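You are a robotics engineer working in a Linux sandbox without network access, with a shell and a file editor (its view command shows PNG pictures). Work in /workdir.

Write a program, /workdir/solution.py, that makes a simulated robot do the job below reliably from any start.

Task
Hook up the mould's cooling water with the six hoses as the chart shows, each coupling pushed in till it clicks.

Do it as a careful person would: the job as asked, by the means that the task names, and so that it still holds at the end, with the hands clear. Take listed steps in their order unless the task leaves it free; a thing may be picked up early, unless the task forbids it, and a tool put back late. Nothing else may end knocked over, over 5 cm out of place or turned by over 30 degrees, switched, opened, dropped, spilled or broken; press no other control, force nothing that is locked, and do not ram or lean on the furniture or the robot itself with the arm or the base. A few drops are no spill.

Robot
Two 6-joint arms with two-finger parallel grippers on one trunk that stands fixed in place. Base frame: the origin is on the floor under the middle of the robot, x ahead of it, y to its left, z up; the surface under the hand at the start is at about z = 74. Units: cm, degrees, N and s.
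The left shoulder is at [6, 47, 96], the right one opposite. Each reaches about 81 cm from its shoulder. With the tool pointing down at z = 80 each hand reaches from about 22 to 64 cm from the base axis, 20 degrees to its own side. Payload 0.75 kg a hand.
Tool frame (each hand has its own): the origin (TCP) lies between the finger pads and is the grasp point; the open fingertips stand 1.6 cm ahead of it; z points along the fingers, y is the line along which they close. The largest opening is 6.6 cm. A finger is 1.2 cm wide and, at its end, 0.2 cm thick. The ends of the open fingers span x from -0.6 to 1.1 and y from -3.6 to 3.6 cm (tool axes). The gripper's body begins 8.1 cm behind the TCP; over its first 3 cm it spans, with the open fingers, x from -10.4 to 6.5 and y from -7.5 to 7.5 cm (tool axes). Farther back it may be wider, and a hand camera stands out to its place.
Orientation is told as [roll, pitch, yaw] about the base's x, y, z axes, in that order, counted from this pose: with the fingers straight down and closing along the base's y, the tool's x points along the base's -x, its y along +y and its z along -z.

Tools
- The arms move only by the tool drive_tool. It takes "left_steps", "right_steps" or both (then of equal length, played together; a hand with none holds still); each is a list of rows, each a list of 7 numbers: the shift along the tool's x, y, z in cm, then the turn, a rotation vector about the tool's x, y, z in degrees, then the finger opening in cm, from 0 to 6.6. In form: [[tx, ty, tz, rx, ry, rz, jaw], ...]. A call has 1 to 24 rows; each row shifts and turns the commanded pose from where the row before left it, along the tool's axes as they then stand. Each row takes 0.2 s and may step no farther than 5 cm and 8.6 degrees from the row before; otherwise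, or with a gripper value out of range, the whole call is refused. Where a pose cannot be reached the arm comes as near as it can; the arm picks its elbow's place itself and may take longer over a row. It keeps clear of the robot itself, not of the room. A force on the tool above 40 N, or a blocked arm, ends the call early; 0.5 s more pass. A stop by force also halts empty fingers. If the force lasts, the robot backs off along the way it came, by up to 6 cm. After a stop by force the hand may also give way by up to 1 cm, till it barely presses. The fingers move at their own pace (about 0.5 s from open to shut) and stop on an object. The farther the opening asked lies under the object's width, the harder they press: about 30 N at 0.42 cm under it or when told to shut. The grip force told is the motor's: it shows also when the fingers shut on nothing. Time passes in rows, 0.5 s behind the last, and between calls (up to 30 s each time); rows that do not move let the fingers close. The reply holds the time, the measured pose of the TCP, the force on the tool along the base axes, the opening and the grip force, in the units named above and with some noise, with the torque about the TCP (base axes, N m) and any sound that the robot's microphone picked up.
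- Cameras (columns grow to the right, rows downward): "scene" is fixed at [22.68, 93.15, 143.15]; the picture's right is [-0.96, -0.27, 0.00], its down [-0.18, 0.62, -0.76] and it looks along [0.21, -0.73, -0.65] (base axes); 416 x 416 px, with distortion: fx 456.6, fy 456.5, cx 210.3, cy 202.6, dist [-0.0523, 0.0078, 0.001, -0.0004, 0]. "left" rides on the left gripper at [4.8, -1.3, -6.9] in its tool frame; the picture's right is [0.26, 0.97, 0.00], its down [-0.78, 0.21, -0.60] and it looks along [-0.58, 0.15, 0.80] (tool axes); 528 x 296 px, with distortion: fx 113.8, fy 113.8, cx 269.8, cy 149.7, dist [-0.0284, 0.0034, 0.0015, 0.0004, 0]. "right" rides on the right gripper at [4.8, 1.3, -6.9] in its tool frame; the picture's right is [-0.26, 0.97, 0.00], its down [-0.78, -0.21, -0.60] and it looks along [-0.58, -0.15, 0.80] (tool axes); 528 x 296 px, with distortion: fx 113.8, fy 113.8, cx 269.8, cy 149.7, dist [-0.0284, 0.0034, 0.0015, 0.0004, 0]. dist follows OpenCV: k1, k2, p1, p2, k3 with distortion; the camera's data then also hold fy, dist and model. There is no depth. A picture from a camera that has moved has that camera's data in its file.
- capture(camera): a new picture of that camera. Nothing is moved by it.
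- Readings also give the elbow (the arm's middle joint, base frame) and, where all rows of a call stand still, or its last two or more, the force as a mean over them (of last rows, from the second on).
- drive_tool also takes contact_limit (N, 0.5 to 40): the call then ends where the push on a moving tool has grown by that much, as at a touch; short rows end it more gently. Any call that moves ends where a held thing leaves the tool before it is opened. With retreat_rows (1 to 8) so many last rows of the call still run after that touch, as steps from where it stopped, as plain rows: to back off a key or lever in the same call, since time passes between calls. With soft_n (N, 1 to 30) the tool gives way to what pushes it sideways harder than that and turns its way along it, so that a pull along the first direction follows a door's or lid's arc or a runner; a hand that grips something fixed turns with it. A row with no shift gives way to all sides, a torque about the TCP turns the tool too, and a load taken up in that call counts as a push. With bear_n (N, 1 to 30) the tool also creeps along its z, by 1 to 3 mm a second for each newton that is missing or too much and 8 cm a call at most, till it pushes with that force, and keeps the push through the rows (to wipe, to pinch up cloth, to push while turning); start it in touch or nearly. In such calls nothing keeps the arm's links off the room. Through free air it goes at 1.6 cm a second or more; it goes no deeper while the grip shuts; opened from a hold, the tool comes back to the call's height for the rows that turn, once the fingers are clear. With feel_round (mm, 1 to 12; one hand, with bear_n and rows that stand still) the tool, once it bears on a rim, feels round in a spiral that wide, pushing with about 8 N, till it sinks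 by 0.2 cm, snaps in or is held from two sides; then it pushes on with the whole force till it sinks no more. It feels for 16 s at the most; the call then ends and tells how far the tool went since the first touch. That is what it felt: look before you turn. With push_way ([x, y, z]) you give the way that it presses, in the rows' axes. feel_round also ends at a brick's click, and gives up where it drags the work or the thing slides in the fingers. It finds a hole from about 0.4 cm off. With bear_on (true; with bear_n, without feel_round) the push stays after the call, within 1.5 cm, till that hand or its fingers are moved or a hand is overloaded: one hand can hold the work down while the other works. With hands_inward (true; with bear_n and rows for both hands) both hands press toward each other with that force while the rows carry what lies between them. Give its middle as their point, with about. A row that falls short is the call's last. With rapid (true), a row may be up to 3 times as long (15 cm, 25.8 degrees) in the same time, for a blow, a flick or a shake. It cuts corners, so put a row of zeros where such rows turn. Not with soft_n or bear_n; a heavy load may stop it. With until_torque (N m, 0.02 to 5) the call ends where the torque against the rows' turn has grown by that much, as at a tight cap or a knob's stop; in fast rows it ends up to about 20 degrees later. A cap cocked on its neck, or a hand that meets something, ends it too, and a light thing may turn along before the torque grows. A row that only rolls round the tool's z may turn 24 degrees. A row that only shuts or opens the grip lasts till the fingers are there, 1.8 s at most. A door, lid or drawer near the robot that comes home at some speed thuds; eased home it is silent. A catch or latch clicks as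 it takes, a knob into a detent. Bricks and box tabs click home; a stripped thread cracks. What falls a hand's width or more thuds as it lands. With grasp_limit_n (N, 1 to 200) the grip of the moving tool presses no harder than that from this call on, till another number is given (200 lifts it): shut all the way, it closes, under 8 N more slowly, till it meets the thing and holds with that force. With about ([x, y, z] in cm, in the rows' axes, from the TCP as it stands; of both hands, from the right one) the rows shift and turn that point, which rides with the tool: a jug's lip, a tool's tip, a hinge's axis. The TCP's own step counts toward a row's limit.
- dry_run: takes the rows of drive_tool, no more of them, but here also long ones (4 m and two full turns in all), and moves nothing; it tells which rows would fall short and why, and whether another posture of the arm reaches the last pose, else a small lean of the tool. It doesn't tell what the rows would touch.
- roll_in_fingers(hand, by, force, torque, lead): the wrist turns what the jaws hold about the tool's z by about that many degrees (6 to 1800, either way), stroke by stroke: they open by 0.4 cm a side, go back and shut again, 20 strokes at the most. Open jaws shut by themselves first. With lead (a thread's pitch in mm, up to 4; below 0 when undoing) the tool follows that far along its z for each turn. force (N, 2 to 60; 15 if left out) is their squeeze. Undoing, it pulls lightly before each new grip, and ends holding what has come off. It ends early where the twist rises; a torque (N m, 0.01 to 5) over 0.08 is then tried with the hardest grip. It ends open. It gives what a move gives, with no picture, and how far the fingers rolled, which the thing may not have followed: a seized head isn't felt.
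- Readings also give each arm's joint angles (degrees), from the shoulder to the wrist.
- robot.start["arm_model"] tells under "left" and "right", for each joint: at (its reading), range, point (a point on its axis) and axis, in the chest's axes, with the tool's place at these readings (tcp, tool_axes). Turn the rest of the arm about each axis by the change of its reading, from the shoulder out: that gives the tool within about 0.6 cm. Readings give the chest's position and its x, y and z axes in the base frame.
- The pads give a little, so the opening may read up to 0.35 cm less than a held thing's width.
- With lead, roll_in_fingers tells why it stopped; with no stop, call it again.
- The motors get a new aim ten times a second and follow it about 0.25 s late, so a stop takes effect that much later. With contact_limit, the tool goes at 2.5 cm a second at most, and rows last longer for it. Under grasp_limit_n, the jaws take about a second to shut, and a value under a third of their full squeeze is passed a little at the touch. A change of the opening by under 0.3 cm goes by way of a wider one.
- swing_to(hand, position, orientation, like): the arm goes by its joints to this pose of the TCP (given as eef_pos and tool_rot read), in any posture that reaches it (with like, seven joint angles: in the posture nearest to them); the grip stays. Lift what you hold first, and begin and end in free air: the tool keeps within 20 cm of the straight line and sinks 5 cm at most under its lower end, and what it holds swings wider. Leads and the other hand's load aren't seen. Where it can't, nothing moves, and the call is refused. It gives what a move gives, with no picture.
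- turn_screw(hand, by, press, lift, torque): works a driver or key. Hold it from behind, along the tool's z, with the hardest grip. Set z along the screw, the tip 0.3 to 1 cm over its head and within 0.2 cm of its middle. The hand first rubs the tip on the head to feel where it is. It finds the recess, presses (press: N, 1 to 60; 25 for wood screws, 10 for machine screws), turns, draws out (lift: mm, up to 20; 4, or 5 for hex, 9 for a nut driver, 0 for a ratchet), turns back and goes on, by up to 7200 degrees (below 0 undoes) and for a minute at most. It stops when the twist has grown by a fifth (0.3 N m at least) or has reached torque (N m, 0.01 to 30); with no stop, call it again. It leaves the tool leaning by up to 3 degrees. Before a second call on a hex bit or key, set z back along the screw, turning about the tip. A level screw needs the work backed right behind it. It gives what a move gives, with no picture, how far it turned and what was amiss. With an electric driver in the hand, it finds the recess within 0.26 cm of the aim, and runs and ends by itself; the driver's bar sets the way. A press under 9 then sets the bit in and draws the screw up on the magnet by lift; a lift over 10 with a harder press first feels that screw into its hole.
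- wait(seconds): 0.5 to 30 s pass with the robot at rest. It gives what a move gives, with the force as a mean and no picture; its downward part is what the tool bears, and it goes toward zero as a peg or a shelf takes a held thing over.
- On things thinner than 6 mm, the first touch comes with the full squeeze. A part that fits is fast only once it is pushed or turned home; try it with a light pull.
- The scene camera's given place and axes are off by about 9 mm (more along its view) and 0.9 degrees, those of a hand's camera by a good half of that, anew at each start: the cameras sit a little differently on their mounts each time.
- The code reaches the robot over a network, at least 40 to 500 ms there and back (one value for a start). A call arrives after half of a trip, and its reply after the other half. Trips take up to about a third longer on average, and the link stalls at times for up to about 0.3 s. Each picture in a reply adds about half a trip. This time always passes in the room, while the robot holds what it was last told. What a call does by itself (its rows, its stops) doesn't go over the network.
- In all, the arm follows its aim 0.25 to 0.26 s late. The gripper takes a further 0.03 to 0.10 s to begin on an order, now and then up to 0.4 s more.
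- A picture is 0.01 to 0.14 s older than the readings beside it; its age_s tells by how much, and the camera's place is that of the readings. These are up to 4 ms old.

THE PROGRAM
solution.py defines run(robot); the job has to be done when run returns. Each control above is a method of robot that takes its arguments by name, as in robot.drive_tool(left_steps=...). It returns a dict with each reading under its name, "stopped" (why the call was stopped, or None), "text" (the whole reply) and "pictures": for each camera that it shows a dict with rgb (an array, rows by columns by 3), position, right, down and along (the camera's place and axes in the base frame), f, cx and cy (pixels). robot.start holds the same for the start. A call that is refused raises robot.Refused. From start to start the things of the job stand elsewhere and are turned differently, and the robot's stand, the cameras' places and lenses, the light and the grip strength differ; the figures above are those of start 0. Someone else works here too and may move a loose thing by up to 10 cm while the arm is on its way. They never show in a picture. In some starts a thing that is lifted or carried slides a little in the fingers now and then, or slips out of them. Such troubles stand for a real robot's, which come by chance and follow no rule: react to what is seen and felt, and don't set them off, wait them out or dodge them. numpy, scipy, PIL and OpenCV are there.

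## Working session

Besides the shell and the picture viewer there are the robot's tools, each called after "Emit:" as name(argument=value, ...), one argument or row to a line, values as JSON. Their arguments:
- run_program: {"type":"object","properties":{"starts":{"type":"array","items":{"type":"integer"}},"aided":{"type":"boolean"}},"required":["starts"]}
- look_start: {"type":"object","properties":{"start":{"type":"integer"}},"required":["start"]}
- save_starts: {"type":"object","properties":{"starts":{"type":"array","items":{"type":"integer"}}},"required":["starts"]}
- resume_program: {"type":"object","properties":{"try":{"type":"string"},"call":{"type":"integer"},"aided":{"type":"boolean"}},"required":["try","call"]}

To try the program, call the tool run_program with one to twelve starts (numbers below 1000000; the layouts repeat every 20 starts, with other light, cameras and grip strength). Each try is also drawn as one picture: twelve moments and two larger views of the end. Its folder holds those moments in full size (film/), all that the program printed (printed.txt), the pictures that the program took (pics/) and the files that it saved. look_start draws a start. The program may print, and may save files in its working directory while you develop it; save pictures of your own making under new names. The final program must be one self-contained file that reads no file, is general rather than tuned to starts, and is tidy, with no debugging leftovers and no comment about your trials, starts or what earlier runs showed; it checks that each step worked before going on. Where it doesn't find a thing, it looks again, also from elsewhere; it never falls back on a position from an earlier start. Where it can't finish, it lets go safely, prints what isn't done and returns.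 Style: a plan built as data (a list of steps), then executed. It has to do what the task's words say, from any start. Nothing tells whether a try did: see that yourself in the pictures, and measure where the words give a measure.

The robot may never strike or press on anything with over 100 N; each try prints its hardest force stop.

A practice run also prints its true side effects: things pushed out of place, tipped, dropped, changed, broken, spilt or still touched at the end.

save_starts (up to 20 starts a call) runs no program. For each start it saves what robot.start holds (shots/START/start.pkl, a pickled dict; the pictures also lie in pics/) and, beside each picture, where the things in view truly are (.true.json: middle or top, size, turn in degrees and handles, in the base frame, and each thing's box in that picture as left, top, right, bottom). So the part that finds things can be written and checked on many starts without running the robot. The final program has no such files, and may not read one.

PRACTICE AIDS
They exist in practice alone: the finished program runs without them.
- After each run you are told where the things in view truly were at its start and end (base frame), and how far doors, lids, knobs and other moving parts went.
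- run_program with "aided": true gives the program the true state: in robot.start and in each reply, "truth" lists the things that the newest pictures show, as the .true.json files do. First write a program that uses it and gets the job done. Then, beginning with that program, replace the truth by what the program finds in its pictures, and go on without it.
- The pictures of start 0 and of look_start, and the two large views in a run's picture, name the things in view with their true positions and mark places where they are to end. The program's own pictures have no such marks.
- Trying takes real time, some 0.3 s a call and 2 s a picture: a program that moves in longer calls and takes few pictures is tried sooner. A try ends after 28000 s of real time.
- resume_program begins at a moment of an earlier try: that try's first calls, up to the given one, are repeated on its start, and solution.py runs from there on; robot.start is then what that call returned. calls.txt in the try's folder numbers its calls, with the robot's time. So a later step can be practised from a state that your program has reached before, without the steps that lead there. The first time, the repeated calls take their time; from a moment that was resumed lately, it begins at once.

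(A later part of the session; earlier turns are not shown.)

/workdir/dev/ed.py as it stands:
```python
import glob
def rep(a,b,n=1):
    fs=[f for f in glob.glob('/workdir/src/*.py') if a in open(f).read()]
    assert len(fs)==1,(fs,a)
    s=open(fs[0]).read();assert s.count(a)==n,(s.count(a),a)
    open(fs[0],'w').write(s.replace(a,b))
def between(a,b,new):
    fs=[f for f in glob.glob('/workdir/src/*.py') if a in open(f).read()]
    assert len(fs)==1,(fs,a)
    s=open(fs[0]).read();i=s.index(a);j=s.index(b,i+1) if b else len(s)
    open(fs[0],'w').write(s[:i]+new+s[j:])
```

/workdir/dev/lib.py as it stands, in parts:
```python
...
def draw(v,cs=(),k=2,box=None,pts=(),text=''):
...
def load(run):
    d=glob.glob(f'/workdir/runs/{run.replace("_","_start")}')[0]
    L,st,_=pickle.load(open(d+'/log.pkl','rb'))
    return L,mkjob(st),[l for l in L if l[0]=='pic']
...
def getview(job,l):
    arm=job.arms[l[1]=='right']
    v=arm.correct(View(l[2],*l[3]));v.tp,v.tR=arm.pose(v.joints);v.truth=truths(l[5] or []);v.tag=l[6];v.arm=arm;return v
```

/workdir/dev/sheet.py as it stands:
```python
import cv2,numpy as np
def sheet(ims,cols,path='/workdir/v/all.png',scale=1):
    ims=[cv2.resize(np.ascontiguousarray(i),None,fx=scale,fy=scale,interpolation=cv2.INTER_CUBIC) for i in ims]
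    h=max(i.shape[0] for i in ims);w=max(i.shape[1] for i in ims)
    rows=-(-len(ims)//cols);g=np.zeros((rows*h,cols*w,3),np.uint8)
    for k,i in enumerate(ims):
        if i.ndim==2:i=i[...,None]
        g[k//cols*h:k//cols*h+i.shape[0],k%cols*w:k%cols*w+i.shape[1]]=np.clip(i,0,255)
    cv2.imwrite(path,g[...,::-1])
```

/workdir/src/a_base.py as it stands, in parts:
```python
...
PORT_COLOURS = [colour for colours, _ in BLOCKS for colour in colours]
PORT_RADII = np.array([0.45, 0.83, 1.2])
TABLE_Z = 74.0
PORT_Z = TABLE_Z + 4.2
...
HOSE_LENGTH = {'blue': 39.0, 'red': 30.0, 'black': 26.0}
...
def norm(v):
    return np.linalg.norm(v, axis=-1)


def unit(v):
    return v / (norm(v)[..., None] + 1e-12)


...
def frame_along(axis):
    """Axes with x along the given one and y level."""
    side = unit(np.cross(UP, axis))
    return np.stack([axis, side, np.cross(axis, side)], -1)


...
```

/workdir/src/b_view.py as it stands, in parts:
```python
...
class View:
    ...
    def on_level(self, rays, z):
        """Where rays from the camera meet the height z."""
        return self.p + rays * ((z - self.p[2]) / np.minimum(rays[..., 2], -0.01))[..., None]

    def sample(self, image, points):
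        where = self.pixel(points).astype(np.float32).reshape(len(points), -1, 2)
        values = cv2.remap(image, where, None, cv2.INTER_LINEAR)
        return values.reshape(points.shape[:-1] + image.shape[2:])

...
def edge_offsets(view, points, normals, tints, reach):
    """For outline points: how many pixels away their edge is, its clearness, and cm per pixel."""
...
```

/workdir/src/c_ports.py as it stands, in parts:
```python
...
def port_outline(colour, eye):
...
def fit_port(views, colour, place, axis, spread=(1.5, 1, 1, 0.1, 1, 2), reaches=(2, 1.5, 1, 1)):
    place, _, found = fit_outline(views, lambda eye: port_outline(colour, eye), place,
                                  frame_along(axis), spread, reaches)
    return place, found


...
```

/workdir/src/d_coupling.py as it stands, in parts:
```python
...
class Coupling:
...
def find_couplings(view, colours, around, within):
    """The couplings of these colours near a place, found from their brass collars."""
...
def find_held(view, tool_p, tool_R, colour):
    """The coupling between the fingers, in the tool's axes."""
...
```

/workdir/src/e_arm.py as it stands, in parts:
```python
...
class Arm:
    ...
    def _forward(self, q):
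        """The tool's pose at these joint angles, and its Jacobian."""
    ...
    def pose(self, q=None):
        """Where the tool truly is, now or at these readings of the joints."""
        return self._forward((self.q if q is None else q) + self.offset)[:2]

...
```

Emit:
run_program(
  starts=[0,7,18],
  aided=true,
)

```text
start 0: the program ran to its end; ended at 376 s after 348 calls; force stops 0; side effects: none; picture: runs/014_start0/film.png
truly, at the start (base frame, cm): black hose middle [46.5, 57.3, 74.6]; hose coupling middle [56.1, 57.3, 74.9], turned -112.0 degrees; hose coupling middle [53.4, 50.6, 74.9], turned -112.0 degrees; red hose middle [34.3, 38.8, 74.6]; hose coupling middle [44.6, 39.0, 74.9], turned -109.0 degrees; hose coupling middle [42.2, 32.2, 74.9], turned -109.0 degrees; blue hose middle [33.0, 19.2, 74.6]; hose coupling middle [45.4, 17.9, 74.9], turned -113.0 degrees; hose coupling middle [42.7, 11.3, 74.9], turned -113.0 degrees; blue hose middle [26.4, 3.1, 74.6]; hose coupling middle [38.8, 4.0, 74.9], turned -103.0 degrees; hose coupling middle [37.3, -3.0, 74.9], turned -102.0 degrees; red hose middle [29.7, -9.9, 74.6]; hose coupling middle [39.8, -8.4, 74.9], turned -102.0 degrees; hose coupling middle [38.4, -15.4, 74.9], turned -102.0 degrees; black hose middle [33.9, -29.4, 74.6]
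truly, at the end (base frame, cm): black hose middle [46.5, 57.3, 74.6]; hose coupling middle [56.1, 57.3, 74.9], turned -112.0 degrees; hose coupling middle [53.4, 50.6, 74.9], turned -112.0 degrees; red hose middle [38.7, 26.4, 76.7]; hose coupling middle [45.6, 20.6, 75.3], turned -151.0 degrees; hose coupling middle [47.0, 23.0, 75.0], turned -100.0 degrees; blue hose middle [41.7, 21.1, 76.3]; hose coupling middle [54.5, 27.4, 78.1], turned -96.0 degrees; hose coupling middle [51.4, 12.2, 78.2], turned -92.0 degrees; blue hose middle [38.5, 4.5, 75.7]; hose coupling middle [51.4, 7.9, 78.2], turned -90.0 degrees; hose coupling middle [48.6, -4.0, 74.9], turned -112.0 degrees; red hose middle [29.7, -9.9, 74.6]; hose coupling middle [39.8, -8.4, 74.9], turned -102.0 degrees; hose coupling middle [38.4, -15.4, 74.9], turned -102.0 degrees; black hose middle [33.9, -29.4, 74.6]
Not connected: cavity outer LOOP, cavity inner LOOP, OUT 1, RETURN 1, RETURN 2, OUT 2, IN 2, core inner LOOP, core outer LOOP

start 7: the program ran to its end; ended at 333 s after 279 calls; force stops 2, the hardest at 40 N; side effects: none; picture: runs/014_start7/film.png
truly, at the start (base frame, cm): black hose middle [52.2, 34.9, 74.6]; hose coupling middle [59.6, 41.0, 74.9], turned -73.0 degrees; hose coupling middle [61.7, 34.2, 74.9], turned -72.0 degrees; red hose middle [37.1, 14.5, 74.6]; hose coupling middle [47.3, 16.0, 74.9], turned -102.0 degrees; hose coupling middle [45.8, 9.0, 74.9], turned -102.0 degrees; blue hose middle [32.1, -0.5, 74.6]; hose coupling middle [44.6, -0.2, 74.9], turned -106.0 degrees; hose coupling middle [42.6, -7.2, 74.9], turned -106.0 degrees; blue hose middle [34.4, -18.7, 74.6]; hose coupling middle [46.4, -15.3, 74.9], turned -91.0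 degrees; hose coupling middle [46.3, -22.5, 74.9], turned -91.0 degrees; red hose middle [27.8, -30.1, 74.6]; hose coupling middle [36.2, -24.2, 74.9], turned -76.0 degrees; hose coupling middle [38.0, -31.2, 74.9], turned -76.0 degrees; black hose middle [34.7, -44.1, 74.6]
truly, at the end (base frame, cm): black hose middle [52.2, 34.9, 74.6]; hose coupling middle [59.6, 41.0, 74.9], turned -73.0 degrees; hose coupling middle [61.7, 34.2, 74.9], turned -72.0 degrees; red hose middle [36.5, 3.1, 74.6]; hose coupling middle [42.2, 12.1, 74.9], turned -53.0 degrees; hose coupling middle [46.7, 5.1, 74.9], turned -57.0 degrees; blue hose middle [43.0, -4.3, 75.6]; hose coupling middle [51.4, 6.5, 74.9], turned -56.0 degrees; hose coupling middle [56.3, -7.9, 78.1], turned -90.0 degrees; blue hose middle [42.8, -14.0, 75.9]; hose coupling middle [56.4, -12.1, 78.2], turned -90.0 degrees; hose coupling middle [51.1, -23.7, 74.9], turned -119.0 degrees; red hose middle [27.8, -30.1, 74.6]; hose coupling middle [36.2, -24.2, 74.9], turned -76.0 degrees; hose coupling middle [38.0, -31.2, 74.9], turned -76.0 degrees; black hose middle [34.7, -44.1, 74.6]
Not connected: cavity outer LOOP, cavity inner LOOP, IN 1, OUT 1, RETURN 1, RETURN 2, OUT 2, IN 2, core inner LOOP, core outer LOOP

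start 18: the program ran to its end; ended at 254 s after 177 calls; force stops 1, the hardest at 40 N; side effects: none; picture: runs/014_start18/film.png
truly, at the start (base frame, cm): black hose middle [52.2, 50.5, 74.6]; hose coupling middle [61.6, 48.7, 74.9], turned -123.0 degrees; hose coupling middle [57.7, 42.6, 74.9], turned -123.0 degrees; red hose middle [32.9, 28.6, 74.6]; hose coupling middle [42.5, 32.4, 74.9], turned -89.0 degrees; hose coupling middle [42.6, 25.2, 74.9], turned -89.0 degrees; blue hose middle [31.1, 14.1, 74.6]; hose coupling middle [43.5, 15.0, 74.9], turned -103.0 degrees; hose coupling middle [41.9, 7.9, 74.9], turned -103.0 degrees; blue hose middle [33.8, 2.2, 74.6]; hose coupling middle [46.2, 1.6, 74.9], turned -110.0 degrees; hose coupling middle [43.8, -5.2, 74.9], turned -110.0 degrees; red hose middle [39.8, -13.5, 74.6]; hose coupling middle [50.1, -13.5, 74.9], turned -111.0 degrees; hose coupling middle [47.6, -20.2, 74.9], turned -111.0 degrees; black hose middle [30.3, -26.4, 74.6]
truly, at the end (base frame, cm): black hose middle [52.2, 50.5, 74.6]; hose coupling middle [61.6, 48.7, 74.9], turned -123.0 degrees; hose coupling middle [57.7, 42.6, 74.9], turned -123.0 degrees; red hose middle [38.4, 18.4, 75.3]; hose coupling middle [48.5, 18.9, 74.9], turned 114.0 degrees; hose coupling middle [46.3, 24.6, 75.0], turned 108.0 degrees; blue hose middle [43.1, 14.2, 76.7]; hose coupling middle [52.3, 23.1, 78.1], turned -94.0 degrees; hose coupling middle [56.4, 7.2, 78.2], turned -92.0 degrees; blue hose middle [44.0, -4.4, 76.9]; hose coupling middle [56.4, 2.8, 78.1], turned -89.0 degrees; hose coupling middle [54.7, -13.0, 78.2], turned -95.0 degrees; red hose middle [39.8, -13.5, 74.6]; hose coupling middle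 [50.1, -13.6, 74.9], turned -111.0 degrees; black hose middle [30.3, -26.4, 74.6]; hose coupling middle [39.7, -28.1, 74.9], turned -122.0 degrees
Not connected: cavity outer LOOP, cavity inner LOOP, OUT 1, RETURN 1, RETURN 2, OUT 2, core inner LOOP, core outer LOOP
```

```bash
cd /workdir/dev && cat > sum.py <<'E'
import sys,re
for run in sys.argv[1:]:
    d='/workdir/runs/'+run.replace('_','_start');print('##',run)
    cur='';looks=0
    for l in open(d+'/notes.txt'):
        t,c,p,rest=l.rstrip().split(' ',3);w=rest.split()
        nums=lambda s:[float(x) for x in re.findall(r'-?\d+\.?\d*',s)]
        if w[0]=='choices': looks+=1
        elif w[0]=='===':
            if cur:print(cur)
            cur=f'{t} {c} {p} L{looks} >{w[2]}';looks=0
        elif w[0]=='grasp':
            cur+=f' {w[2][0]}' if w[2] in('left','right') else f' k{w[1]} p{w[2]} r{w[3]} s{w[5]}'
        elif w[0] in('hover','near') and w[1]=='None': cur+=f' NO-{w[0]}({p})'
        elif w[0]=='down':
            n=nums(rest)
            if max(map(abs,n[:3]))>.3: cur+=f' down{n[:3]}'
        elif w[0]=='width': cur+=f' w{w[1]}'
        elif w[0]=='held': n=nums(rest);cur+=f' h{n[5]:.1f}/{n[4]:.0f}'
        elif w[0]=='port': n=nums(rest);cur+=f',{n[3]:.1f}'
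        elif w[0]=='entry' and float(w[1])>2: cur+=f' E{w[1]}'
        elif w[0]=='push':
            n=nums(rest)
            if not cur.endswith('!'): cur=re.sub(r' P\S*$','',cur)+f' P{n[0]:.0f}@{n[1]:.1f}'+('!' if 'True' in rest else '')
        elif w[0]=='regrip': cur+=' RG'+re.search(r' w([\d.]+)',rest).group(1) if ' w' in rest else ' RG'
        elif w[0]=='EXTRA': cur+=f' X{c}<'+re.sub(r'None |the |\W*commanded pose.*','',rest[6:])[:34]+'>'
        elif w[0]=='FAILED': cur+=' FAIL'
        elif w[0].isupper() : cur+=' '+rest[:60]
    print(cur,'L',looks)
E
python3 sum.py 014_0 014_7 014_18
```

```text
## 014_0
44 c25 p10 L1 >5 l k0.03 p10 r0 s-0.70 w1.64 h0.9/11,0.7 h0.9/11,0.7 P23@1.4!
74 c51 p15 L1 >2 l k0.03 p10 r0 s-0.70 w1.66 h0.8/11,0.7 h0.8/12,0.7 P26@1.3!
103 c78 p20 L1 >6 l k0.10 p15 r0 s-0.70 w1.68 h0.8/14,0.7 h0.8/13,0.7 P26@1.4!
132 c105 p25 L1 >9 r k0.47 p15 r0 s-0.70 w1.64 h0.8/17,0.9 h0.9/16,1.0 P28@1.0 h0.8/21,1.0 h0.9/21,0.9 P28@0.9 h0.8/19,1.0 h0.9/19,1.0 P28@0.9 FAIL
196 c167 p34 L1 >9 r k0.82 p20 r6 s-0.70 w1.66 h0.9/22,0.9 h0.9/22,1.0 P28@1.1 h0.8/20,0.9 h0.9/20,1.0 P28@1.2 h0.9/21,0.9 h0.8/20,1.0 P28@1.2 FAIL
258 c229 p43 L1 >3 l k0.03 p10 r0 s-0.70 w1.68 h0.9/12,1.0 h0.9/13,1.0 P28@0.9 h0.9/15,1.0 h0.9/16,1.0 P28@1.1 h0.9/20,1.0 h0.9/21,1.0 P8@0.4 FAIL
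317 c288 p54 L3 >3 l k0.03 p10 r0 s-0.70 w1.66 h0.9/11,1.0 h0.9/11,1.0 P28@0.8 h0.9/8,1.0 h0.9/8,1.0 P28@1.4 h0.9/14,1.0 h0.9/14,1.0 P28@0.8 FAIL L 0
## 014_7
41 c24 p10 L1 >5 r k0.34 p20 r0 s-0.70 w1.68 h0.8/21,0.7 h0.8/22,0.8 P23@2.1 RG1.01 h0.5/7 P23@1.1!
77 c58 p16 L1 >2 l k0.91 p15 r-12 s-0.70 w1.68 h0.9/2,0.7 h0.9/1,1.0 P26@3.0 Xc82<stopped in row 1 (left hand): held> FAIL
112 c86 p21 L1 >2 l k0.96 p20 r-12 s-0.70 w1.65 h0.9/7,0.7 h0.9/6,0.9 P8@0.4 h0.9/2,0.8 h0.9/3,0.9 P23@1.2 Xc117<stopped in row 1 (left hand): held> P26@3.2 FAIL
154 c123 p28 L1 >6 r k0.10 p15 r0 s-0.70 w1.66 h0.9/16,0.7 h0.9/16,0.7 P23@2.1 RG0.88 h0.5/13 h0.4/0,0.4 h0.4/15,0.8 P26@3.1 h0.2/-33,0.3 E104.69 FAIL
204 c171 p38 L2 >6 r k0.10 p15 r0 s-0.70 w1.64 h0.8/17,0.7 h0.8/17,0.7 P23@2.1 RG1.12 h0.6/13 P23@2.7!
244 c208 p45 L2 >9 r k4.82 p30 r12 s-0.70 down[0.42, 0.07, 0.36] w1.55 Xc216<stopped in row 8 (right hand): hel> FAIL
264 c220 p48 L1 >3 l k0.30 p20 r0 s-0.70 w1.67 h0.9/19,1.0 h0.9/20,1.0 P23@1.5 Xc241<stopped in row 1 (left hand): forc> P26@1.6 RG0.02 h0.2/-18 FAIL
298 c250 p54 L1 >3 l k0.31 p20 r0 s-0.70 w1.65 h0.8/22,1.0 h0.9/23,1.0 P23@1.6 Xc271<stopped in row 1 (left hand): forc> P26@1.6 RG0.0 h0.1/-33 FAIL L 0
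## 014_18
45 c24 p10 L1 >6 l k0.87 p20 r0 s-0.70 w1.66 h0.8/18,0.7 h0.8/18,0.7 P26@1.7!
87 c53 p15 L1 >9 r k0.30 p15 r0 s-1.20 w1.67 h0.9/6,0.7 h0.9/7,0.7 P26@1.8!
131 c82 p20 L1 >5 l k0.40 p20 r0 s-0.70 w1.63 h0.9/17,0.7 h0.8/17,0.8 P23@1.7!
164 c108 p25 L1 >2 l k0.28 p20 r0 s-0.70 w1.65 h0.7/21,0.7 h0.7/21,0.8 P26@1.5!
198 c135 p30 L1 >3 l k0.03 p10 r0 s-0.70 w1.67 h1.0/12,1.0 h0.9/13,1.0 P28@1.6 Xc158<stopped in row 1 (left hand): forc> P28@1.8 RG0.0 h0.2/-41 FAIL
238 c167 p36 L1 >3 l k0.04 p10 r0 s-0.70 down[0.53, -0.39, 1.29] w0.01 FAIL L 0
```

```bash
cd /workdir/runs && f(){ awk -v a=$2 -v b=$3 '$1>=a && $1<=b' $1/notes.txt | grep -E " (held|port|lead|enter|push|regrip) " | cut -d' ' -f4- | tr -s ' ' | cut -c1-150; echo; }; f 014_start0 122 131 | tail -9; f 014_start0 150 163 | tail -14; f 014_start18 215 234 | tail -16;  f 014_start7 278 296 | tail -14
```

```text
enter [ 0.39 -0.05 -0.1 ] [-15.1 12.7 2.9] w1.66 TIP [53.4 7.95 78.16] y1 r3
push 8 [ 0.59 -0.03 -0.1 ] [-4.8 -2.2 -1. ] False w1.66 TIP [53.6 7.95 78.16] y1 r3
push 14 [ 0.7 -0.04 -0.06] [-8.1 -3.2 -0.5] False w1.66 TIP [53.8 7.9 78.26] y0 r3
push 19 [ 0.79 0. -0.07] [-17.3 2.5 -1.3] False w1.66 TIP [53.8 7.9 78.26] y0 r3
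push 23 [0.96 0.01 0.09] [-27.1 9.1 -1. ] False w1.66 TIP [54. 7.9 78.15] y0 r1
push 26 [1.38 0.04 0.24] [-21.4 0.2 -2.3] True w1.66 TIP [54.4 7.85 78.15] y-1 r-1
push 18.20 [1.41 0.01 0.22] [-27.8 11.1 1.8] False w1.66 TIP [54.4 7.9 78.15] y0 r-1

lead [-0.89 -0.07 -0.58] [-0.2 -0.8 -4.2] w1.64 TIP [52.89 -7.81 78. ] y-26 r2
lead [-0.47 -0.03 -0.35] [ 3.3 3.8 -3.4] w1.64 TIP [53.29 -7.91 78.2 ] y-26 r2
enter [ 0.39 -0.13 -0.17] [-1.2 0.5 -4.1] w1.64 TIP [53.99 -8.41 78.4 ] y-26 r2
enter [ 0.75 -0.06 0.06] [-2.8 -1.5 -4.1] w1.64 TIP [54.39 -8.51 78.7 ] y-26 r2
push 8 [ 0.77 -0.02 0.1 ] [-2.9 8.5 -3.8] False w1.64 TIP [54.39 -8.51 78.7 ] y-26 r2
push 14 [0.78 0.02 0.18] [-17.6 0.2 -4.8] False w1.64 TIP [54.4 -8.51 78.75] y-26 r1
push 19 [0.79 0.04 0.2 ] [-10.3 12.8 -3.9] False w1.64 TIP [54.37 -8.56 78.75] y-27 r1
push 23 [0.85 0.05 0.25] [-12.4 13.9 -4.2] False w1.64 TIP [54.37 -8.56 78.75] y-27 r1
push 26 [0.98 0.06 0.38] [-21.9 5. -3.6] False w1.68 TIP [54.37 -8.56 78.75] y-27 r-1
push 28 [1. 0.12 0.43] [-14.4 16.2 -3. ] False w1.68 TIP [54.35 -8.61 78.75] y-28 r-1
push 28 [0.99 0.14 0.44] [-18.8 10.8 -3.1] False w1.68 TIP [54.35 -8.51 78.75] y-28 r-1
held [-0.26 -0.01 1.4 ] [-1.1 20.81] 0.84 u(47.27 -3.85 78.42 y-28 r-4 f1.00) TRUE u(47.20 -3.80 78.20 y-27 r-2 f1.00)
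port [-1.01 0.28 0.52] 0.99 [53.68 -8.27 78.72]

lead [-1.68 -0. -0. ] [-7.3 4.9 1.1] w1.67 TIP [51.17 18.98 78.6 ] y-8 r2
lead [-0.88 0.06 0.15] [-8.6 4.1 2. ] w1.67 TIP [51.97 18.98 78.8 ] y-8 r2
lead [-0.4 0.02 -0.09] [-8.3 4.7 2.6] w1.67 TIP [52.47 18.88 78.6 ] y-8 r2
enter [ 0.41 -0.18 0.05] [-8.9 5.8 1.9] w1.67 TIP [53.28 18.53 78.7 ] y-7 r2
enter [ 0.6 -0.26 -0.14] [-14.1 6.2 2.6] w1.67 TIP [53.38 18.43 78.5 ] y-7 r2
push 8 [ 0.62 -0.23 -0.13] [-13. 2.8 2.9] False w1.67 TIP [53.38 18.43 78.45] y-7 r1
push 14 [ 0.63 -0.22 -0.13] [-20.8 6.5 1. ] False w1.67 TIP [53.37 18.38 78.45] y-8 r1
push 19 [ 0.64 -0.2 -0.12] [-22.1 5. 3.1] False w1.67 TIP [53.37 18.38 78.45] y-8 r1
push 23 [ 0.74 -0.18 -0.08] [-25.4 6.6 2.1] False w1.67 TIP [53.37 18.48 78.4 ] y-8 r0
push 26 [ 1.01 -0.17 0.13] [-24.8 5.3 2.7] False w1.68 TIP [53.37 18.48 78.5 ] y-8 r-2
push 28 [ 1.57 -0.11 0.52] [-29.8 9.4 3. ] False w1.72 TIP [53.41 18.39 78.38] y-10 r-10
push 28 [ 1.77 -0.27 0.54] [ 2.1 -2.4 1. ] False w1.68 TIP [53.27 18.24 78.33] y-11 r-13
regrip [ 2.5 -1.9 -1.7] w0.0 TIP [45.58 18.25 74.85] y-151 r-1
held [1.09 0.14 3.49] [ 3.18 -41.3 ] 0.19 [-2.92 0.53 -0.24]

port [-0.81 0.05 0.53] 1.00 [52.37 3.31 78.73]
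lead [-1.66 -0.02 0.07] [-5.4 6. 0.8] w1.67 TIP [51.28 3.29 78.7 ] y-6 r2
lead [-0.82 -0.09 -0.01] [-9.5 8.8 0.4] w1.67 TIP [52.08 3.19 78.6 ] y-6 r2
lead [-0.33 -0.05 0.01] [-8.8 9.4 1.4] w1.67 TIP [52.58 3.19 78.55] y-6 r1
enter [ 0.25 -0.02 -0.03] [-10.8 9.7 0.6] w1.67 TIP [53.18 3.09 78.55] y-6 r1
enter [ 0.66 -0.11 -0.03] [-11.3 10.1 0.6] w1.67 TIP [53.58 2.99 78.55] y-6 r1
push 8 [ 0.69 -0.12 -0.02] [-13.3 5.1 1.6] False w1.67 TIP [53.59 3.04 78.55] y-5 r1
push 14 [ 0.71 -0.11 -0. ] [-16.2 3.8 0.7] False w1.67 TIP [53.59 3.04 78.55] y-5 r1
push 19 [ 1.07 -0.05 0.22] [-18.8 4.7 1.3] False w1.67 TIP [53.58 2.99 78.55] y-6 r-1
push 23 [1.49 0.09 0.48] [-23.8 7.8 0.7] False w1.7 TIP [53.57 3.04 78.54] y-7 r-5
push 26 [ 1.62 -0.08 0.53] [ 3.8 -5.6 0.4] False w1.66 TIP [53.57 2.99 78.59] y-6 r-6
regrip [-0.2 0.3 -0.4] w0.02 TIP [49.32 6.73 74.9 ] y33 r0
held [ 1.1 -0.15 3.5 ] [ 2.95 -18.07] 0.16 [-2.51 0.12 -1.81]
```

```bash
cd /workdir/dev && cat > t13.py <<'E'
from lib import *
ims=[]
for a in sys.argv[1:]:
    run,i,port=a.split(':');port=int(port);L,job,P=load(run);v=getview(job,P[int(i)])
    col=PORT_COLOURS[port];F=frame_along(job.axes[port])
    pl,f=fit_port([v],col,job.mouths[port],job.axes[port],(0.5,1,1,.1,.5,.5))
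    c=v.on_level(pl-v.p,PORT_Z)
    y,z=np.meshgrid(np.linspace(1.8,-1.8,217),np.linspace(1.8,-1.8,217))
    im=np.clip(v.sample(v.rgb,c+y[...,None]*F[:,1]+z[...,None]*F[:,2])*200,0,255).astype(np.uint8)
    for r in PORT_RADII: cv2.circle(im,(108,108),int(r*60),(0,255,0),1)
    ims.append(im)
    pts,n,t=port_outline(col,(v.p-c)@F);o,cl,sz=edge_offsets(v,c+pts@F.T,n@F.T,t,1.5)
    o=(o*sz).reshape(3,24)
    print(a,col,round(f,2),(c-job.mouths[port])@F,'side',PORT_RADII+o[:,[0,1,23,11,12,13]].mean(1),'top',o[:,5:8].mean(1),'bot',o[:,17:20].mean(1),'clear',cl.reshape(3,24).mean(1))
sheet(ims,5)
E
python3 t13.py 014_0:14:5 014_0:19:2 014_0:29:9 014_0:47:3 014_18:14:6 014_18:19:9 014_18:34:3 014_7:14:5 014_7:20:2 014_7:52:3
```

```text
014_0:14:5 blue 0.67 [0.36 0.07 0.  ] side [0.41 0.86 1.38] top [-0.04  0.03  0.14] bot [-0.04  0.04  0.34] clear [1.   1.   0.36]
014_0:19:2 blue 0.67 [0.6  0.26 0.  ] side [0.41 0.86 1.4 ] top [-0.05  0.04  0.18] bot [-0.03  0.03  0.27] clear [1.   1.   0.32]
014_0:29:9 blue 0.9 [0.22 0.14 0.  ] side [0.49 0.87 1.37] top [0.02 0.04 0.16] bot [0.03 0.05 0.3 ] clear [1.   1.   0.71]
014_0:47:3 red 1.0 [0.52 0.21 0.  ] side [0.43 0.88 1.33] top [-0.03  0.06  0.11] bot [-0.01  0.05  0.15] clear [1.   0.97 0.6 ]
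014_18:14:6 blue 0.69 [-0.14  0.2   0.  ] side [0.42 0.84 1.33] top [-0.04  0.01  0.12] bot [-0.02  0.02  0.22] clear [1.   1.   0.56]
014_18:19:9 blue 0.67 [0.31 0.08 0.  ] side [0.44 0.85 1.37] top [-0.03  0.04  0.15] bot [-0.01  0.04  0.23] clear [1.   1.   0.33]
014_18:34:3 red 1.0 [-0.07  0.13  0.  ] side [0.44 0.86 1.3 ] top [-0.02  0.05  0.08] bot [-0.01  0.06  0.12] clear [1.   1.   0.73]
014_7:14:5 blue 0.67 [-0.01 -0.05  0.  ] side [0.45 0.85 1.37] top [-0.01  0.02  0.14] bot [-0.    0.02  0.29] clear [1.   1.   0.63]
014_7:20:2 blue 0.89 [0.42 0.16 0.  ] side [0.46 0.87 1.36] top [-0.02  0.03  0.13] bot [0.   0.02 0.18] clear [1.   1.   0.69]
014_7:52:3 red 1.0 [0.37 0.17 0.  ] side [0.46 0.9  1.33] top [0.01 0.06 0.11] bot [0.   0.06 0.14] clear [1.  1.  0.9]
```

View /workdir/v/all.png

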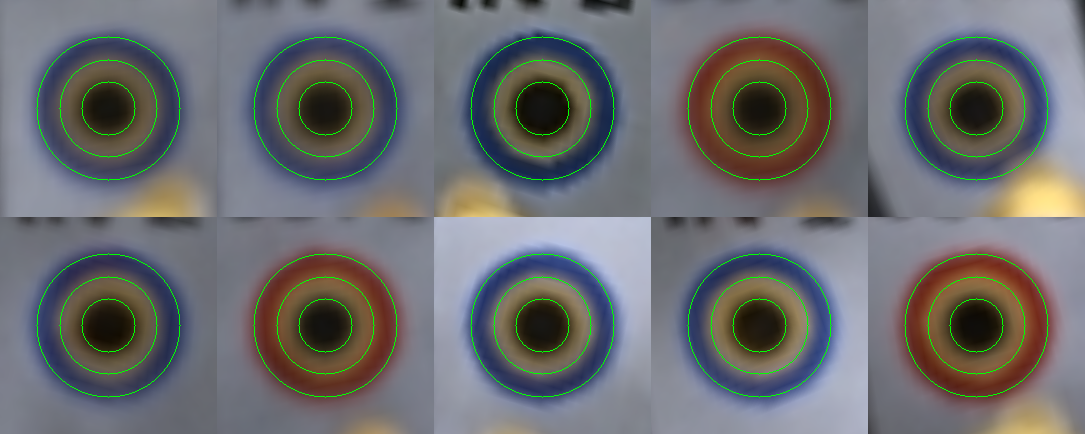

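```bash
cd /workdir/dev && python3 - <<'E'
from ed import *
rep("PORT_RADII = np.array([0.45, 0.83, 1.2])","PORT_RADII = np.array([0.44, 0.86, 1.33])")
E
cat > t14.py <<'E'
from lib import *
for run in sys.argv[1:]:
    L,job,P=load(run);i=-1;print(run,[a.mount_error for a in job.arms])
    for l in L:
        if l[0]=='note' and l[1].startswith('==='): port=int(l[1].split()[2]);col=PORT_COLOURS[port];n=0;vs=[]
        if l[0]=='note' and l[1].startswith('near') and 'TRUE' in l[1]: w=l[1].split();near=float(w[3])-float(w[10])
        if l[0]!='pic': continue
        i+=1
        if l[6]!='sight': continue
        v=getview(job,l);n+=1;vs.append(v)
        if n!=2: continue
        h=find_held(v,v.tp,v.tR,col);c=Coupling(col,v.tp+v.tR@h.centre,v.tR@h.axis,h.found)
        tc,ta=min(v.truth,key=lambda t:norm(t[0]-c.centre))
        F=frame_along(job.axes[port])
        pl,f=fit_port([v],col,job.mouths[port],job.axes[port],(2,1,1,.1,.5,.5))
        ray=unit(pl-v.p);face=v.p+ray*((job.mouths[port]-v.p)@F[:,0])/(ray@F[:,0])
        print(i,v.arm.side[0],port,col[:3],f'near {near:5.2f} | held ctr {(c.centre-tc)@F} tip {(c.centre+3*c.axis-tc-3*ta)@F} f{h.found:.2f} y{h.centre[1]:.2f} | port z size {pl[2]-78.2:5.2f} face {face[2]-78.2:5.2f} f{f:.2f}')
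E
python3 t14.py 014_0 014_7 014_18
```

```text
014_0 [array([-0.36,  0.44, -0.23]), array([-0.07, -0.14,  0.02])]
14 l 5 blu near  0.30 | held ctr [ 0.1  -0.31  0.2 ] tip [ 0.1  -0.32  0.15] f0.92 y-0.00 | port z size  0.01 face  0.19 f0.85
19 l 2 blu near  0.34 | held ctr [ 0.16 -0.15  0.29] tip [ 0.16 -0.08  0.18] f0.84 y0.02 | port z size  0.08 face  0.31 f0.89
24 l 6 blu near  0.32 | held ctr [ 0.09 -0.32  0.24] tip [ 0.09 -0.36  0.2 ] f0.79 y-0.02 | port z size  0.03 face  0.18 f0.86
29 r 9 blu near  0.42 | held ctr [ 0.09 -0.02  0.26] tip [ 0.09 -0.08  0.19] f0.93 y0.00 | port z size  0.24 face  0.10 f0.96
38 r 9 blu near  0.37 | held ctr [ 0.23 -0.02  0.26] tip [ 0.23 -0.08  0.2 ] f0.87 y0.02 | port z size  0.24 face  0.12 f0.97
47 l 3 red near  0.36 | held ctr [ 0.17 -0.13  0.2 ] tip [ 0.17 -0.09  0.09] f0.92 y0.02 | port z size  0.10 face  0.26 f1.00
58 l 3 red near  0.16 | held ctr [ 0.21 -0.15  0.19] tip [ 0.21 -0.2   0.06] f0.92 y0.03 | port z size  0.10 face  0.24 f1.00
014_7 [array([-0.15, -0.15, -0.19]), array([-0.33,  0.24,  0.1 ])]
14 r 5 blu near  0.23 | held ctr [-0.74 -0.06  0.26] tip [-0.74 -0.05  0.15] f0.80 y0.02 | port z size  0.06 face -0.01 f0.97
20 l 2 blu near  0.25 | held ctr [-0.36  0.1   0.15] tip [-0.35  0.11  0.05] f0.90 y-0.01 | port z size  0.15 face  0.27 f1.00
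25 l 2 blu near  0.26 | held ctr [-0.42  0.1   0.2 ] tip [-0.42  0.12  0.11] f0.95 y-0.01 | port z size  0.16 face  0.24 f0.97
32 r 6 blu near  0.24 | held ctr [-0.54 -0.09  0.1 ] tip [-0.53 -0.09 -0.01] f0.88 y0.01 | port z size  0.04 face -0.03 f0.97
42 r 6 blu near  0.28 | held ctr [-0.61 -0.08  0.09] tip [-0.61 -0.08 -0.  ] f0.84 y0.03 | port z size  0.04 face -0.04 f0.96
52 l 3 red near  0.29 | held ctr [-0.58  0.09  0.24] tip [-0.58  0.08  0.11] f0.89 y-0.02 | port z size  0.10 face  0.16 f1.00
58 l 3 red near  0.13 | held ctr [-0.62  0.06  0.26] tip [-0.62  0.07  0.17] f0.90 y-0.04 | port z size  0.09 face  0.15 f1.00
014_18 [array([-0.06, -0.39, -0.25]), array([ 0.03, -0.03,  0.34])]
14 l 6 blu near  0.34 | held ctr [-0.79  0.36  0.11] tip [-0.79  0.38  0.05] f0.81 y-0.00 | port z size -0.09 face -0.07 f0.97
19 r 9 blu near  0.57 | held ctr [-0.66  0.19  0.35] tip [-0.66  0.17  0.16] f0.86 y0.04 | port z size  0.09 face  0.19 f0.94
24 l 5 blu near  0.34 | held ctr [-0.8   0.33  0.09] tip [-0.8   0.37 -0.02] f0.85 y-0.01 | port z size -0.04 face -0.05 f0.96
29 l 2 blu near  0.22 | held ctr [-1.07  0.17  0.17] tip [-1.07  0.24  0.14] f0.74 y-0.04 | port z size -0.02 face  0.01 f0.93
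34 l 3 red near  0.14 | held ctr [-0.97  0.12  0.07] tip [-0.97  0.15 -0.09] f0.88 y0.01 | port z size -0.07 face -0.04 f1.00
```

```bash
cd /workdir/runs && f(){ awk -v a=$2 -v b=$3 '$1>=a && $1<=b' $1/notes.txt | grep -E " (held|enter|push|regrip|EXTRA|width) " | cut -d' ' -f4- | tr -s ' ' | cut -c1-170; echo; }; f 014_start7 56 75 | tail -14; f 014_start7 98 110 | tail -8; f 014_start7 170 184 | head -12; f 014_start7 222 241 | tail -12; grep width 014_start{0,7,18}/notes.txt | awk '{print $NF}' | tr '\n' ' '
```

```text
enter [ 0.36 -0.02 -0.04] [-11. -9.9 0.6] w1.68 TIP [58.1 -7.9 78.3] y0 r2
enter [ 0.66 -0.03 -0.15] [-14.9 -12.1 2.1] w1.68 TIP [58.4 -7.9 78.2] y0 r2
push 8 [ 0.74 -0.04 -0.17] [-14.2 -6.5 0.3] False w1.68 TIP [58.4 -7.9 78.2] y0 r2
push 14 [ 1.09 -0.12 0. ] [-19.9 -8.8 -0.9] False w1.68 TIP [58.8 -7.95 78.2 ] y1 r0
push 19 [ 1.38 -0.12 0.06] [-26.1 -10.7 0.3] False w1.69 TIP [58.9 -7.9 78.15] y0 r-1
push 23 [ 2.1 -0.16 0.3 ] [-18.5 -2.3 0. ] False w1.68 TIP [59. -7.85 78.2 ] y1 r-2
regrip [-1.3 1. -0.1] w1.01 TIP [59. -7.9 78.2] y0 r2
held [-2.41 -0.02 0.92] [2.43 7.32] 0.49 [ 0.58 -0.01 0.61]
push 8 [0.74 0.03 0.06] [-21.6 -10.9 1.4] False w1.01 TIP [58.99 -7.9 78.19] y-2 r-4
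push 14 [0.77 0.02 0.01] [-29.7 -14. 2.1] False w1.01 TIP [58.99 -7.9 78.19] y-2 r-4
push 19 [ 0.79 0.02 -0.02] [-31.9 -10.7 1.4] False w1.01 TIP [58.99 -7.9 78.19] y-2 r-4
push 23 [ 1.11 0.01 -0.08] [-30. -9.4 -0.5] True w1.01 TIP [59.29 -7.9 78.19] y-2 r-4
push 16.10 [ 1.15 0.01 -0.09] [-27.9 -9.3 0.9] False w1.01 TIP [59.29 -7.9 78.09] y-2 r-4

enter [ 0.49 -0.16 -0.2 ] [-16. 10.1 0.9] w1.68 TIP [53.97 7.14 78.76] y-7 r5
push 8 [ 0.54 -0.19 -0.3 ] [-18.6 8.3 -0.2] False w1.68 TIP [53.96 7.14 78.71] y-7 r6
push 14 [ 0.57 -0.15 -0.29] [-16.8 4. -0.6] False w1.68 TIP [53.96 7.14 78.71] y-7 r6
push 19 [ 0.78 -0.13 -0.15] [-24.4 9.4 -1.7] False w1.68 TIP [53.97 7.14 78.76] y-7 r5
push 23 [ 1.39 -0.02 0.33] [-21.4 4.1 -0.1] False w1.67 TIP [53.98 7.19 78.7 ] y-6 r0
push 26 [3.03 0.93 0.8 ] [-19.1 5.4 0. ] False w0.0 TIP [53.74 6.89 75.25] y32 r1
EXTRA stopped in row 1 (left hand): the held thing left the tool; the commanded pose is now the measured one ['stopped in row 1 (left hand): the held thing left the tool;

enter [ 0.39 0.02 -0.05] [-11.2 -10.7 0.8] w1.66 TIP [ 58. -12. 78.3] y0 r2
enter [ 0.68 -0.05 -0.23] [-13.7 -10.6 1. ] w1.66 TIP [ 58.3 -12.1 78.2] y0 r2
push 8 [ 0.86 -0.07 -0.21] [-18.5 -9.4 -0.2] False w1.66 TIP [ 58.5 -12.1 78.2] y0 r2
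push 14 [ 1.23 -0.07 -0.13] [-22.8 -9.7 -0.8] False w1.66 TIP [ 58.9 -12.1 78.2] y0 r0
push 19 [ 1.43 -0.09 -0.01] [-25.3 -9.1 0.3] False w1.66 TIP [ 58.9 -12.1 78.15] y0 r-1
push 23 [ 2.06 -0.09 0.25] [-23.1 -5.2 -0.9] False w1.66 TIP [ 59. -12.1 78.2] y0 r-2
regrip [-6.9 -6.1 0. ] w0.88 TIP [ 58.9 -12.1 78.2] y0 r2
held [-3.69 -0.11 0.96] [ 0.44 13.12] 0.48 [ 1.84 -0.14 -0.24]
held [-2.73 -0.2 0.67] [0.97 0.33] 0.40 u(51.51 -11.61 78.76 y1 r16 f1.00) TRUE u(52.50 -11.20 78.60 y2 r-3 f1.00)
held [-3.66 -0.04 1.31] [ 1.37 14.54] 0.44 u(52.03 -11.22 78.07 y2 r-14 f1.00) TRUE u(52.10 -11.00 78.40 y-1 r-18 f1.00)

push 8 [ 0.77 -0.03 -0.15] [-9.3 -2.4 0. ] False w1.64 TIP [ 58.5 -12.1 78.2] y0 r2
push 14 [ 1.17 -0.06 0.07] [-17.2 -5.4 -1.5] False w1.64 TIP [ 58.8 -12.1 78.25] y0 r-1
push 19 [ 1.5 -0.05 0.11] [-23.5 -6.2 -1. ] False w1.64 TIP [ 59. -12.1 78.2] y0 r-2
push 23 [ 2.1 -0.08 0.37] [-26.3 -7.7 -1.6] False w1.64 TIP [ 59. -12.1 78.14] y0 r-3
regrip [-3.4 -1.7 0.2] w1.12 TIP [ 58.9 -12.05 78.2 ] y-1 r2
held [-2.87 -0.14 1.6 ] [-0.88 13.49] 0.56 [ 1.36 -0.13 -0.05]
push 8 [1.39 0.01 0.01] [-20.1 -10.3 1.8] False w1.13 TIP [ 58.9 -12.1 78.2] y-2 r-2
push 14 [ 1.58 -0.01 0.03] [-23.4 -8.7 -0.5] False w1.13 TIP [ 58.99 -12.1 78.14] y-2 r-3
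push 19 [ 2.15 -0.22 0.32] [-24.8 -9.1 -0.1] False w1.13 TIP [ 58.99 -12.1 78.19] y0 r-4
push 23 [ 2.66 -0.21 0.22] [-31.2 -9.5 0.1] True w1.11 TIP [ 59.4 -12.1 78.14] y0 r-3
push 16.10 [ 2.7 -0.14 -0.11] [-30.7 -13.4 1.8] False w1.11 TIP [ 59.4 -12.15 78.2 ] y-1 r0

30.10 30.10 30.20 30.10 29.70 30.40 29.50 22.50 22.10 22.10 21.80 21.70 22.10 22.50 21.80 23.10 22.90 22.50 22.90 22.50 16.10 
```

```bash
cd /workdir/dev && python3 - <<'E'
from lib import *
L,job,P=load('014_18')
for a in job.arms: print(np.degrees(a.limits).T,np.degrees(a.lag))
ims=[]
for run,i in(('014_7',45),('014_7',46),('014_7',47),('014_18',36),('014_18',37),('014_18',38)):
    L,job,P=load(run);v=getview(job,P[i])
    ims.append(draw(v,find_couplings(v,HOSE_LENGTH,v.tp+[6,0,0],18),2,(90,296,130,400),text=f'{run} {i}'))
sheet(ims,3)
E
grep -E " (hover|near|grasp|choices) " ../runs/014_start7/notes.txt | sed -n '21,27p' | cut -c1-220
```

```text
[[-175. -104.    2. -175. -105. -175.]
 [ 175.   70.  178.  175.  126.  175.]] [[ 0.57 -0.51 -0.88  0.06 -0.09  0.11]
 [ 0.2   1.62 -0.26 -0.14  0.78  0.16]]
[[-175. -104.    2. -175. -105. -175.]
 [ 175.   70.  178.  175.  126.  175.]] [[ 0.43 -0.59 -0.77 -1.03 -0.4   0.27]
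 [ 0.13  0.73  0.06 -0.29  0.34 -0.02]]
201 c169 p37 choices []
204 c171 p38 choices [((-3.2), u(47.69 -11.31 75.58 y1 r1 f0.58), 6), ((-2.3), u(46.22 -19.14 77.28 y-2 r-1 f0.60), 9)]
204 c171 p38 grasp 0.17 right 15 0
208 c173 p39 hover u(48.09 -11.21 75.29 y1 r-4 f0.89) TRUE u(48.90 -11.10 74.90 y1 r0 f1.00)
208 c173 p39 grasp 0.10 15 0 spot -0.70
209 c175 p40 near u(48.18 -11.22 75.18 y1 r-4 f0.86) TRUE u(48.90 -11.10 74.90 y1 r0 f1.00)
242 c206 p44 choices []
```

View /workdir/v/all.png

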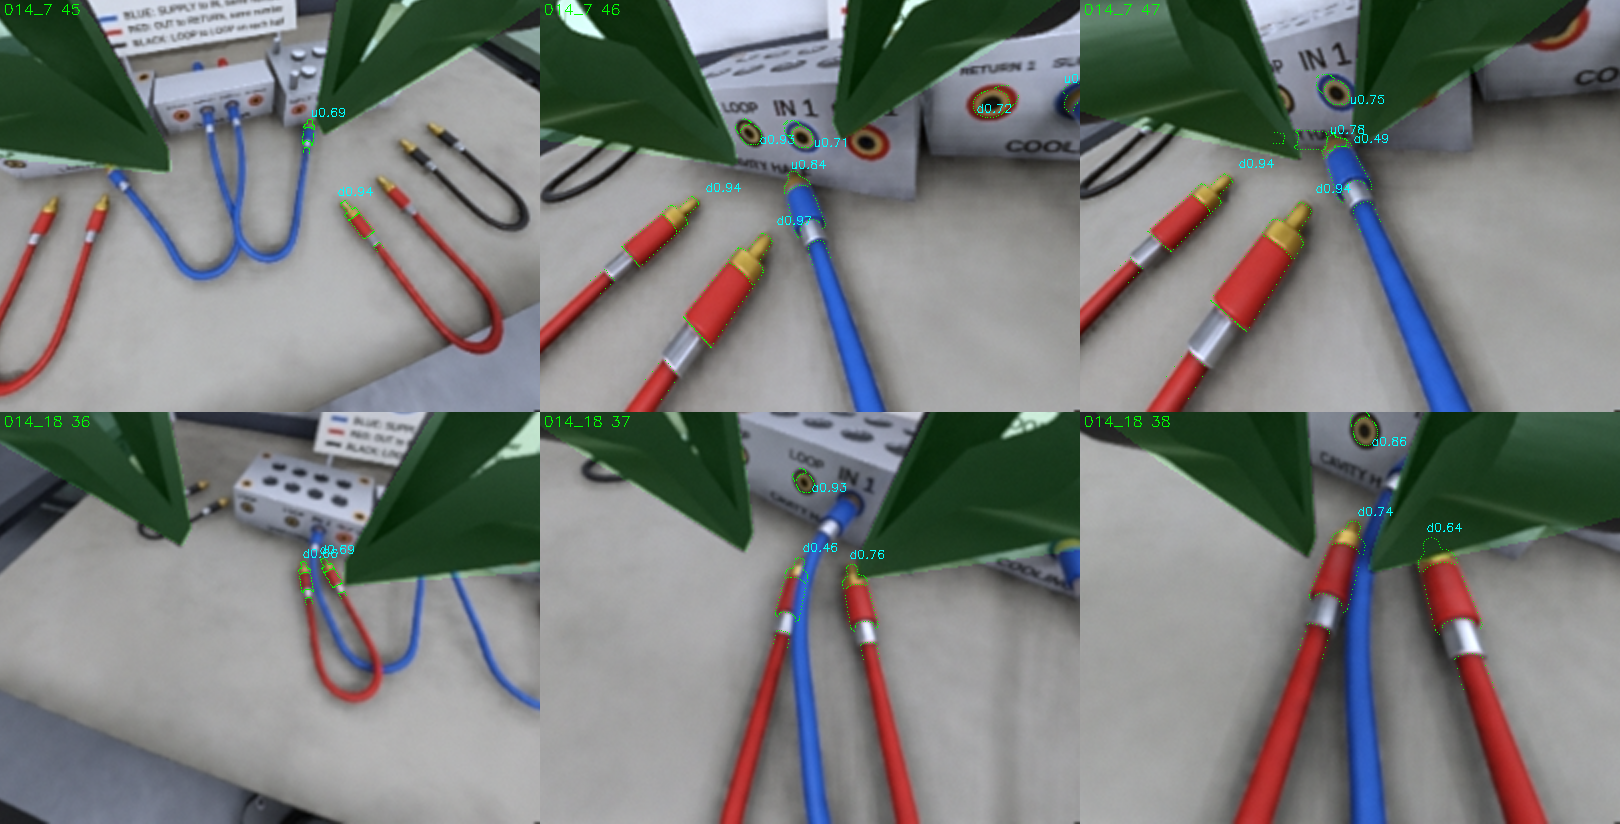

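```bash
cd /workdir/dev && cat > lagdata.py <<'E'
from lib import *
def seqs(runs):
    for run in runs:
        L,job,P=load(run)
        for arm in job.arms:
            S=[]
            for i,l in enumerate(L):
                if l[0]=='way':
                    m=next(x for x in L[i::-1] if x[0]=='move')
                    if m[1]!=arm.side or not l[3]: continue
                    nx=L[i+1] if i+1<len(L) else ('',)
                    tag=nx[1].split()[0] if nx[0]=='note' else nx[6] if nx[0]=='pic' else '-'
                    S.append(dict(tag=tag,way=l[1],pred=np.degrees(l[2]),lag=np.degrees(m[2][-1]-m[4]),dq=np.degrees(m[4]-m[3]),q=m[4],t=m[5]['t'],J=arm._forward(m[4])[2],n=len(m[2]),arm=arm))
            yield run,arm.side,S
E
python3 - <<'E'
from lagdata import *
np.set_printoptions(formatter={'float':lambda x:f'{x:5.2f}'})
for run,side,S in seqs(['014_0']):
    if side=='right':
        for s in S:
            if 128<s['t']<180: print(f"{s['t']:.0f} {s['tag'][:6]:6}",''.join('-0+'[int(w)+1] for w in s['way']),'lag',s['lag'],'err',s['lag']-s['pred'],'dq',np.clip(s['dq'],-9,9)[[1,2,4]])
E
```

```text
141 look_c +++--+ lag [ 0.19  0.55  0.07 -0.47  0.02  0.16] err [-0.03 -0.24 -0.15 -0.15 -0.12 -0.34] dq [ 9.00 -9.00 -9.00]
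143 look_c -++--- lag [-0.17  0.65  0.24 -0.28 -0.09 -0.04] err [-0.51  0.03  0.13  0.15 -0.15 -0.14] dq [ 3.88 -1.28 -3.49]
144 -      +++--+ lag [ 0.16  0.66  0.33 -0.73 -0.14  0.57] err [-0.04  0.02  0.13 -0.41 -0.10  0.31] dq [ 0.96  0.60 -1.23]
148 sight  -++--+ lag [-0.09  0.45  0.52 -0.59 -0.20  0.47] err [-0.08 -0.21  0.23  0.02 -0.09 -0.01] dq [-8.83  9.00 -9.00]
150 sight  -+-++- lag [-0.22  0.30 -0.07 -0.34 -0.17  0.20] err [-0.15 -0.21  0.67 -0.34 -0.48  0.19] dq [ 4.91 -9.00  9.00]
151 lead   --+--0 lag [-0.20 -2.12  0.45 -0.60 -0.15  0.03] err [-0.03 -1.46 -0.01 -0.01  0.03 -0.17] dq [-0.74  4.71 -2.80]
152 lead   ---++- lag [-0.17 -1.79  0.10 -0.55 -0.28  0.34] err [ 0.02 -0.73  0.45 -0.31 -0.26  0.20] dq [-0.24 -1.42  0.52]
153 lead   ----00 lag [-0.31 -1.92  0.20 -0.54 -0.40 -0.03] err [-0.13 -0.45  0.23  0.06 -0.12 -0.36] dq [ 0.02 -0.36  0.01]
164 sight  -+-+-- lag [-0.08  0.45 -0.25 -0.72 -0.18  0.26] err [ 0.19  0.09 -0.38 -0.26 -0.02 -0.01] dq [ 0.38 -0.38 -0.35]
165 lead   --+--- lag [-0.18 -2.22  0.68 -0.58 -0.30 -0.07] err [-0.04 -0.45  0.24 -0.03 -0.12 -0.34] dq [-1.65  3.60 -2.29]
166 lead   -0-+0- lag [-0.19 -2.15 -0.11 -0.43 -0.25  0.19] err [-0.03  0.08  0.02  0.21  0.04  0.16] dq [-0.09 -0.65 -0.05]
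167 lead   -+-++- lag [-0.30  0.60 -0.48 -0.31  0.14  0.03] err [-0.12  0.17 -0.36  0.18  0.35 -0.11] dq [ 0.17 -0.13 -0.22]
177 sight  -+-++- lag [-0.19  0.41 -0.20 -0.29  0.02 -0.10] err [ 0.08 -0.13  0.17  0.07 -0.02 -0.16] dq [ 1.31 -2.79  0.83]
179 lead   --+--- lag [-0.21 -2.04  0.55 -0.62 -0.45 -0.12] err [-0.00  0.05 -0.06 -0.04 -0.19 -0.07] dq [-2.12  4.48 -2.45]
180 lead   -+-+0- lag [-0.26  0.57 -0.49 -0.23 -0.12 -0.20] err [-0.05  0.12 -0.24  0.08  0.32 -0.10] dq [ 0.40 -0.75 -0.32]
```

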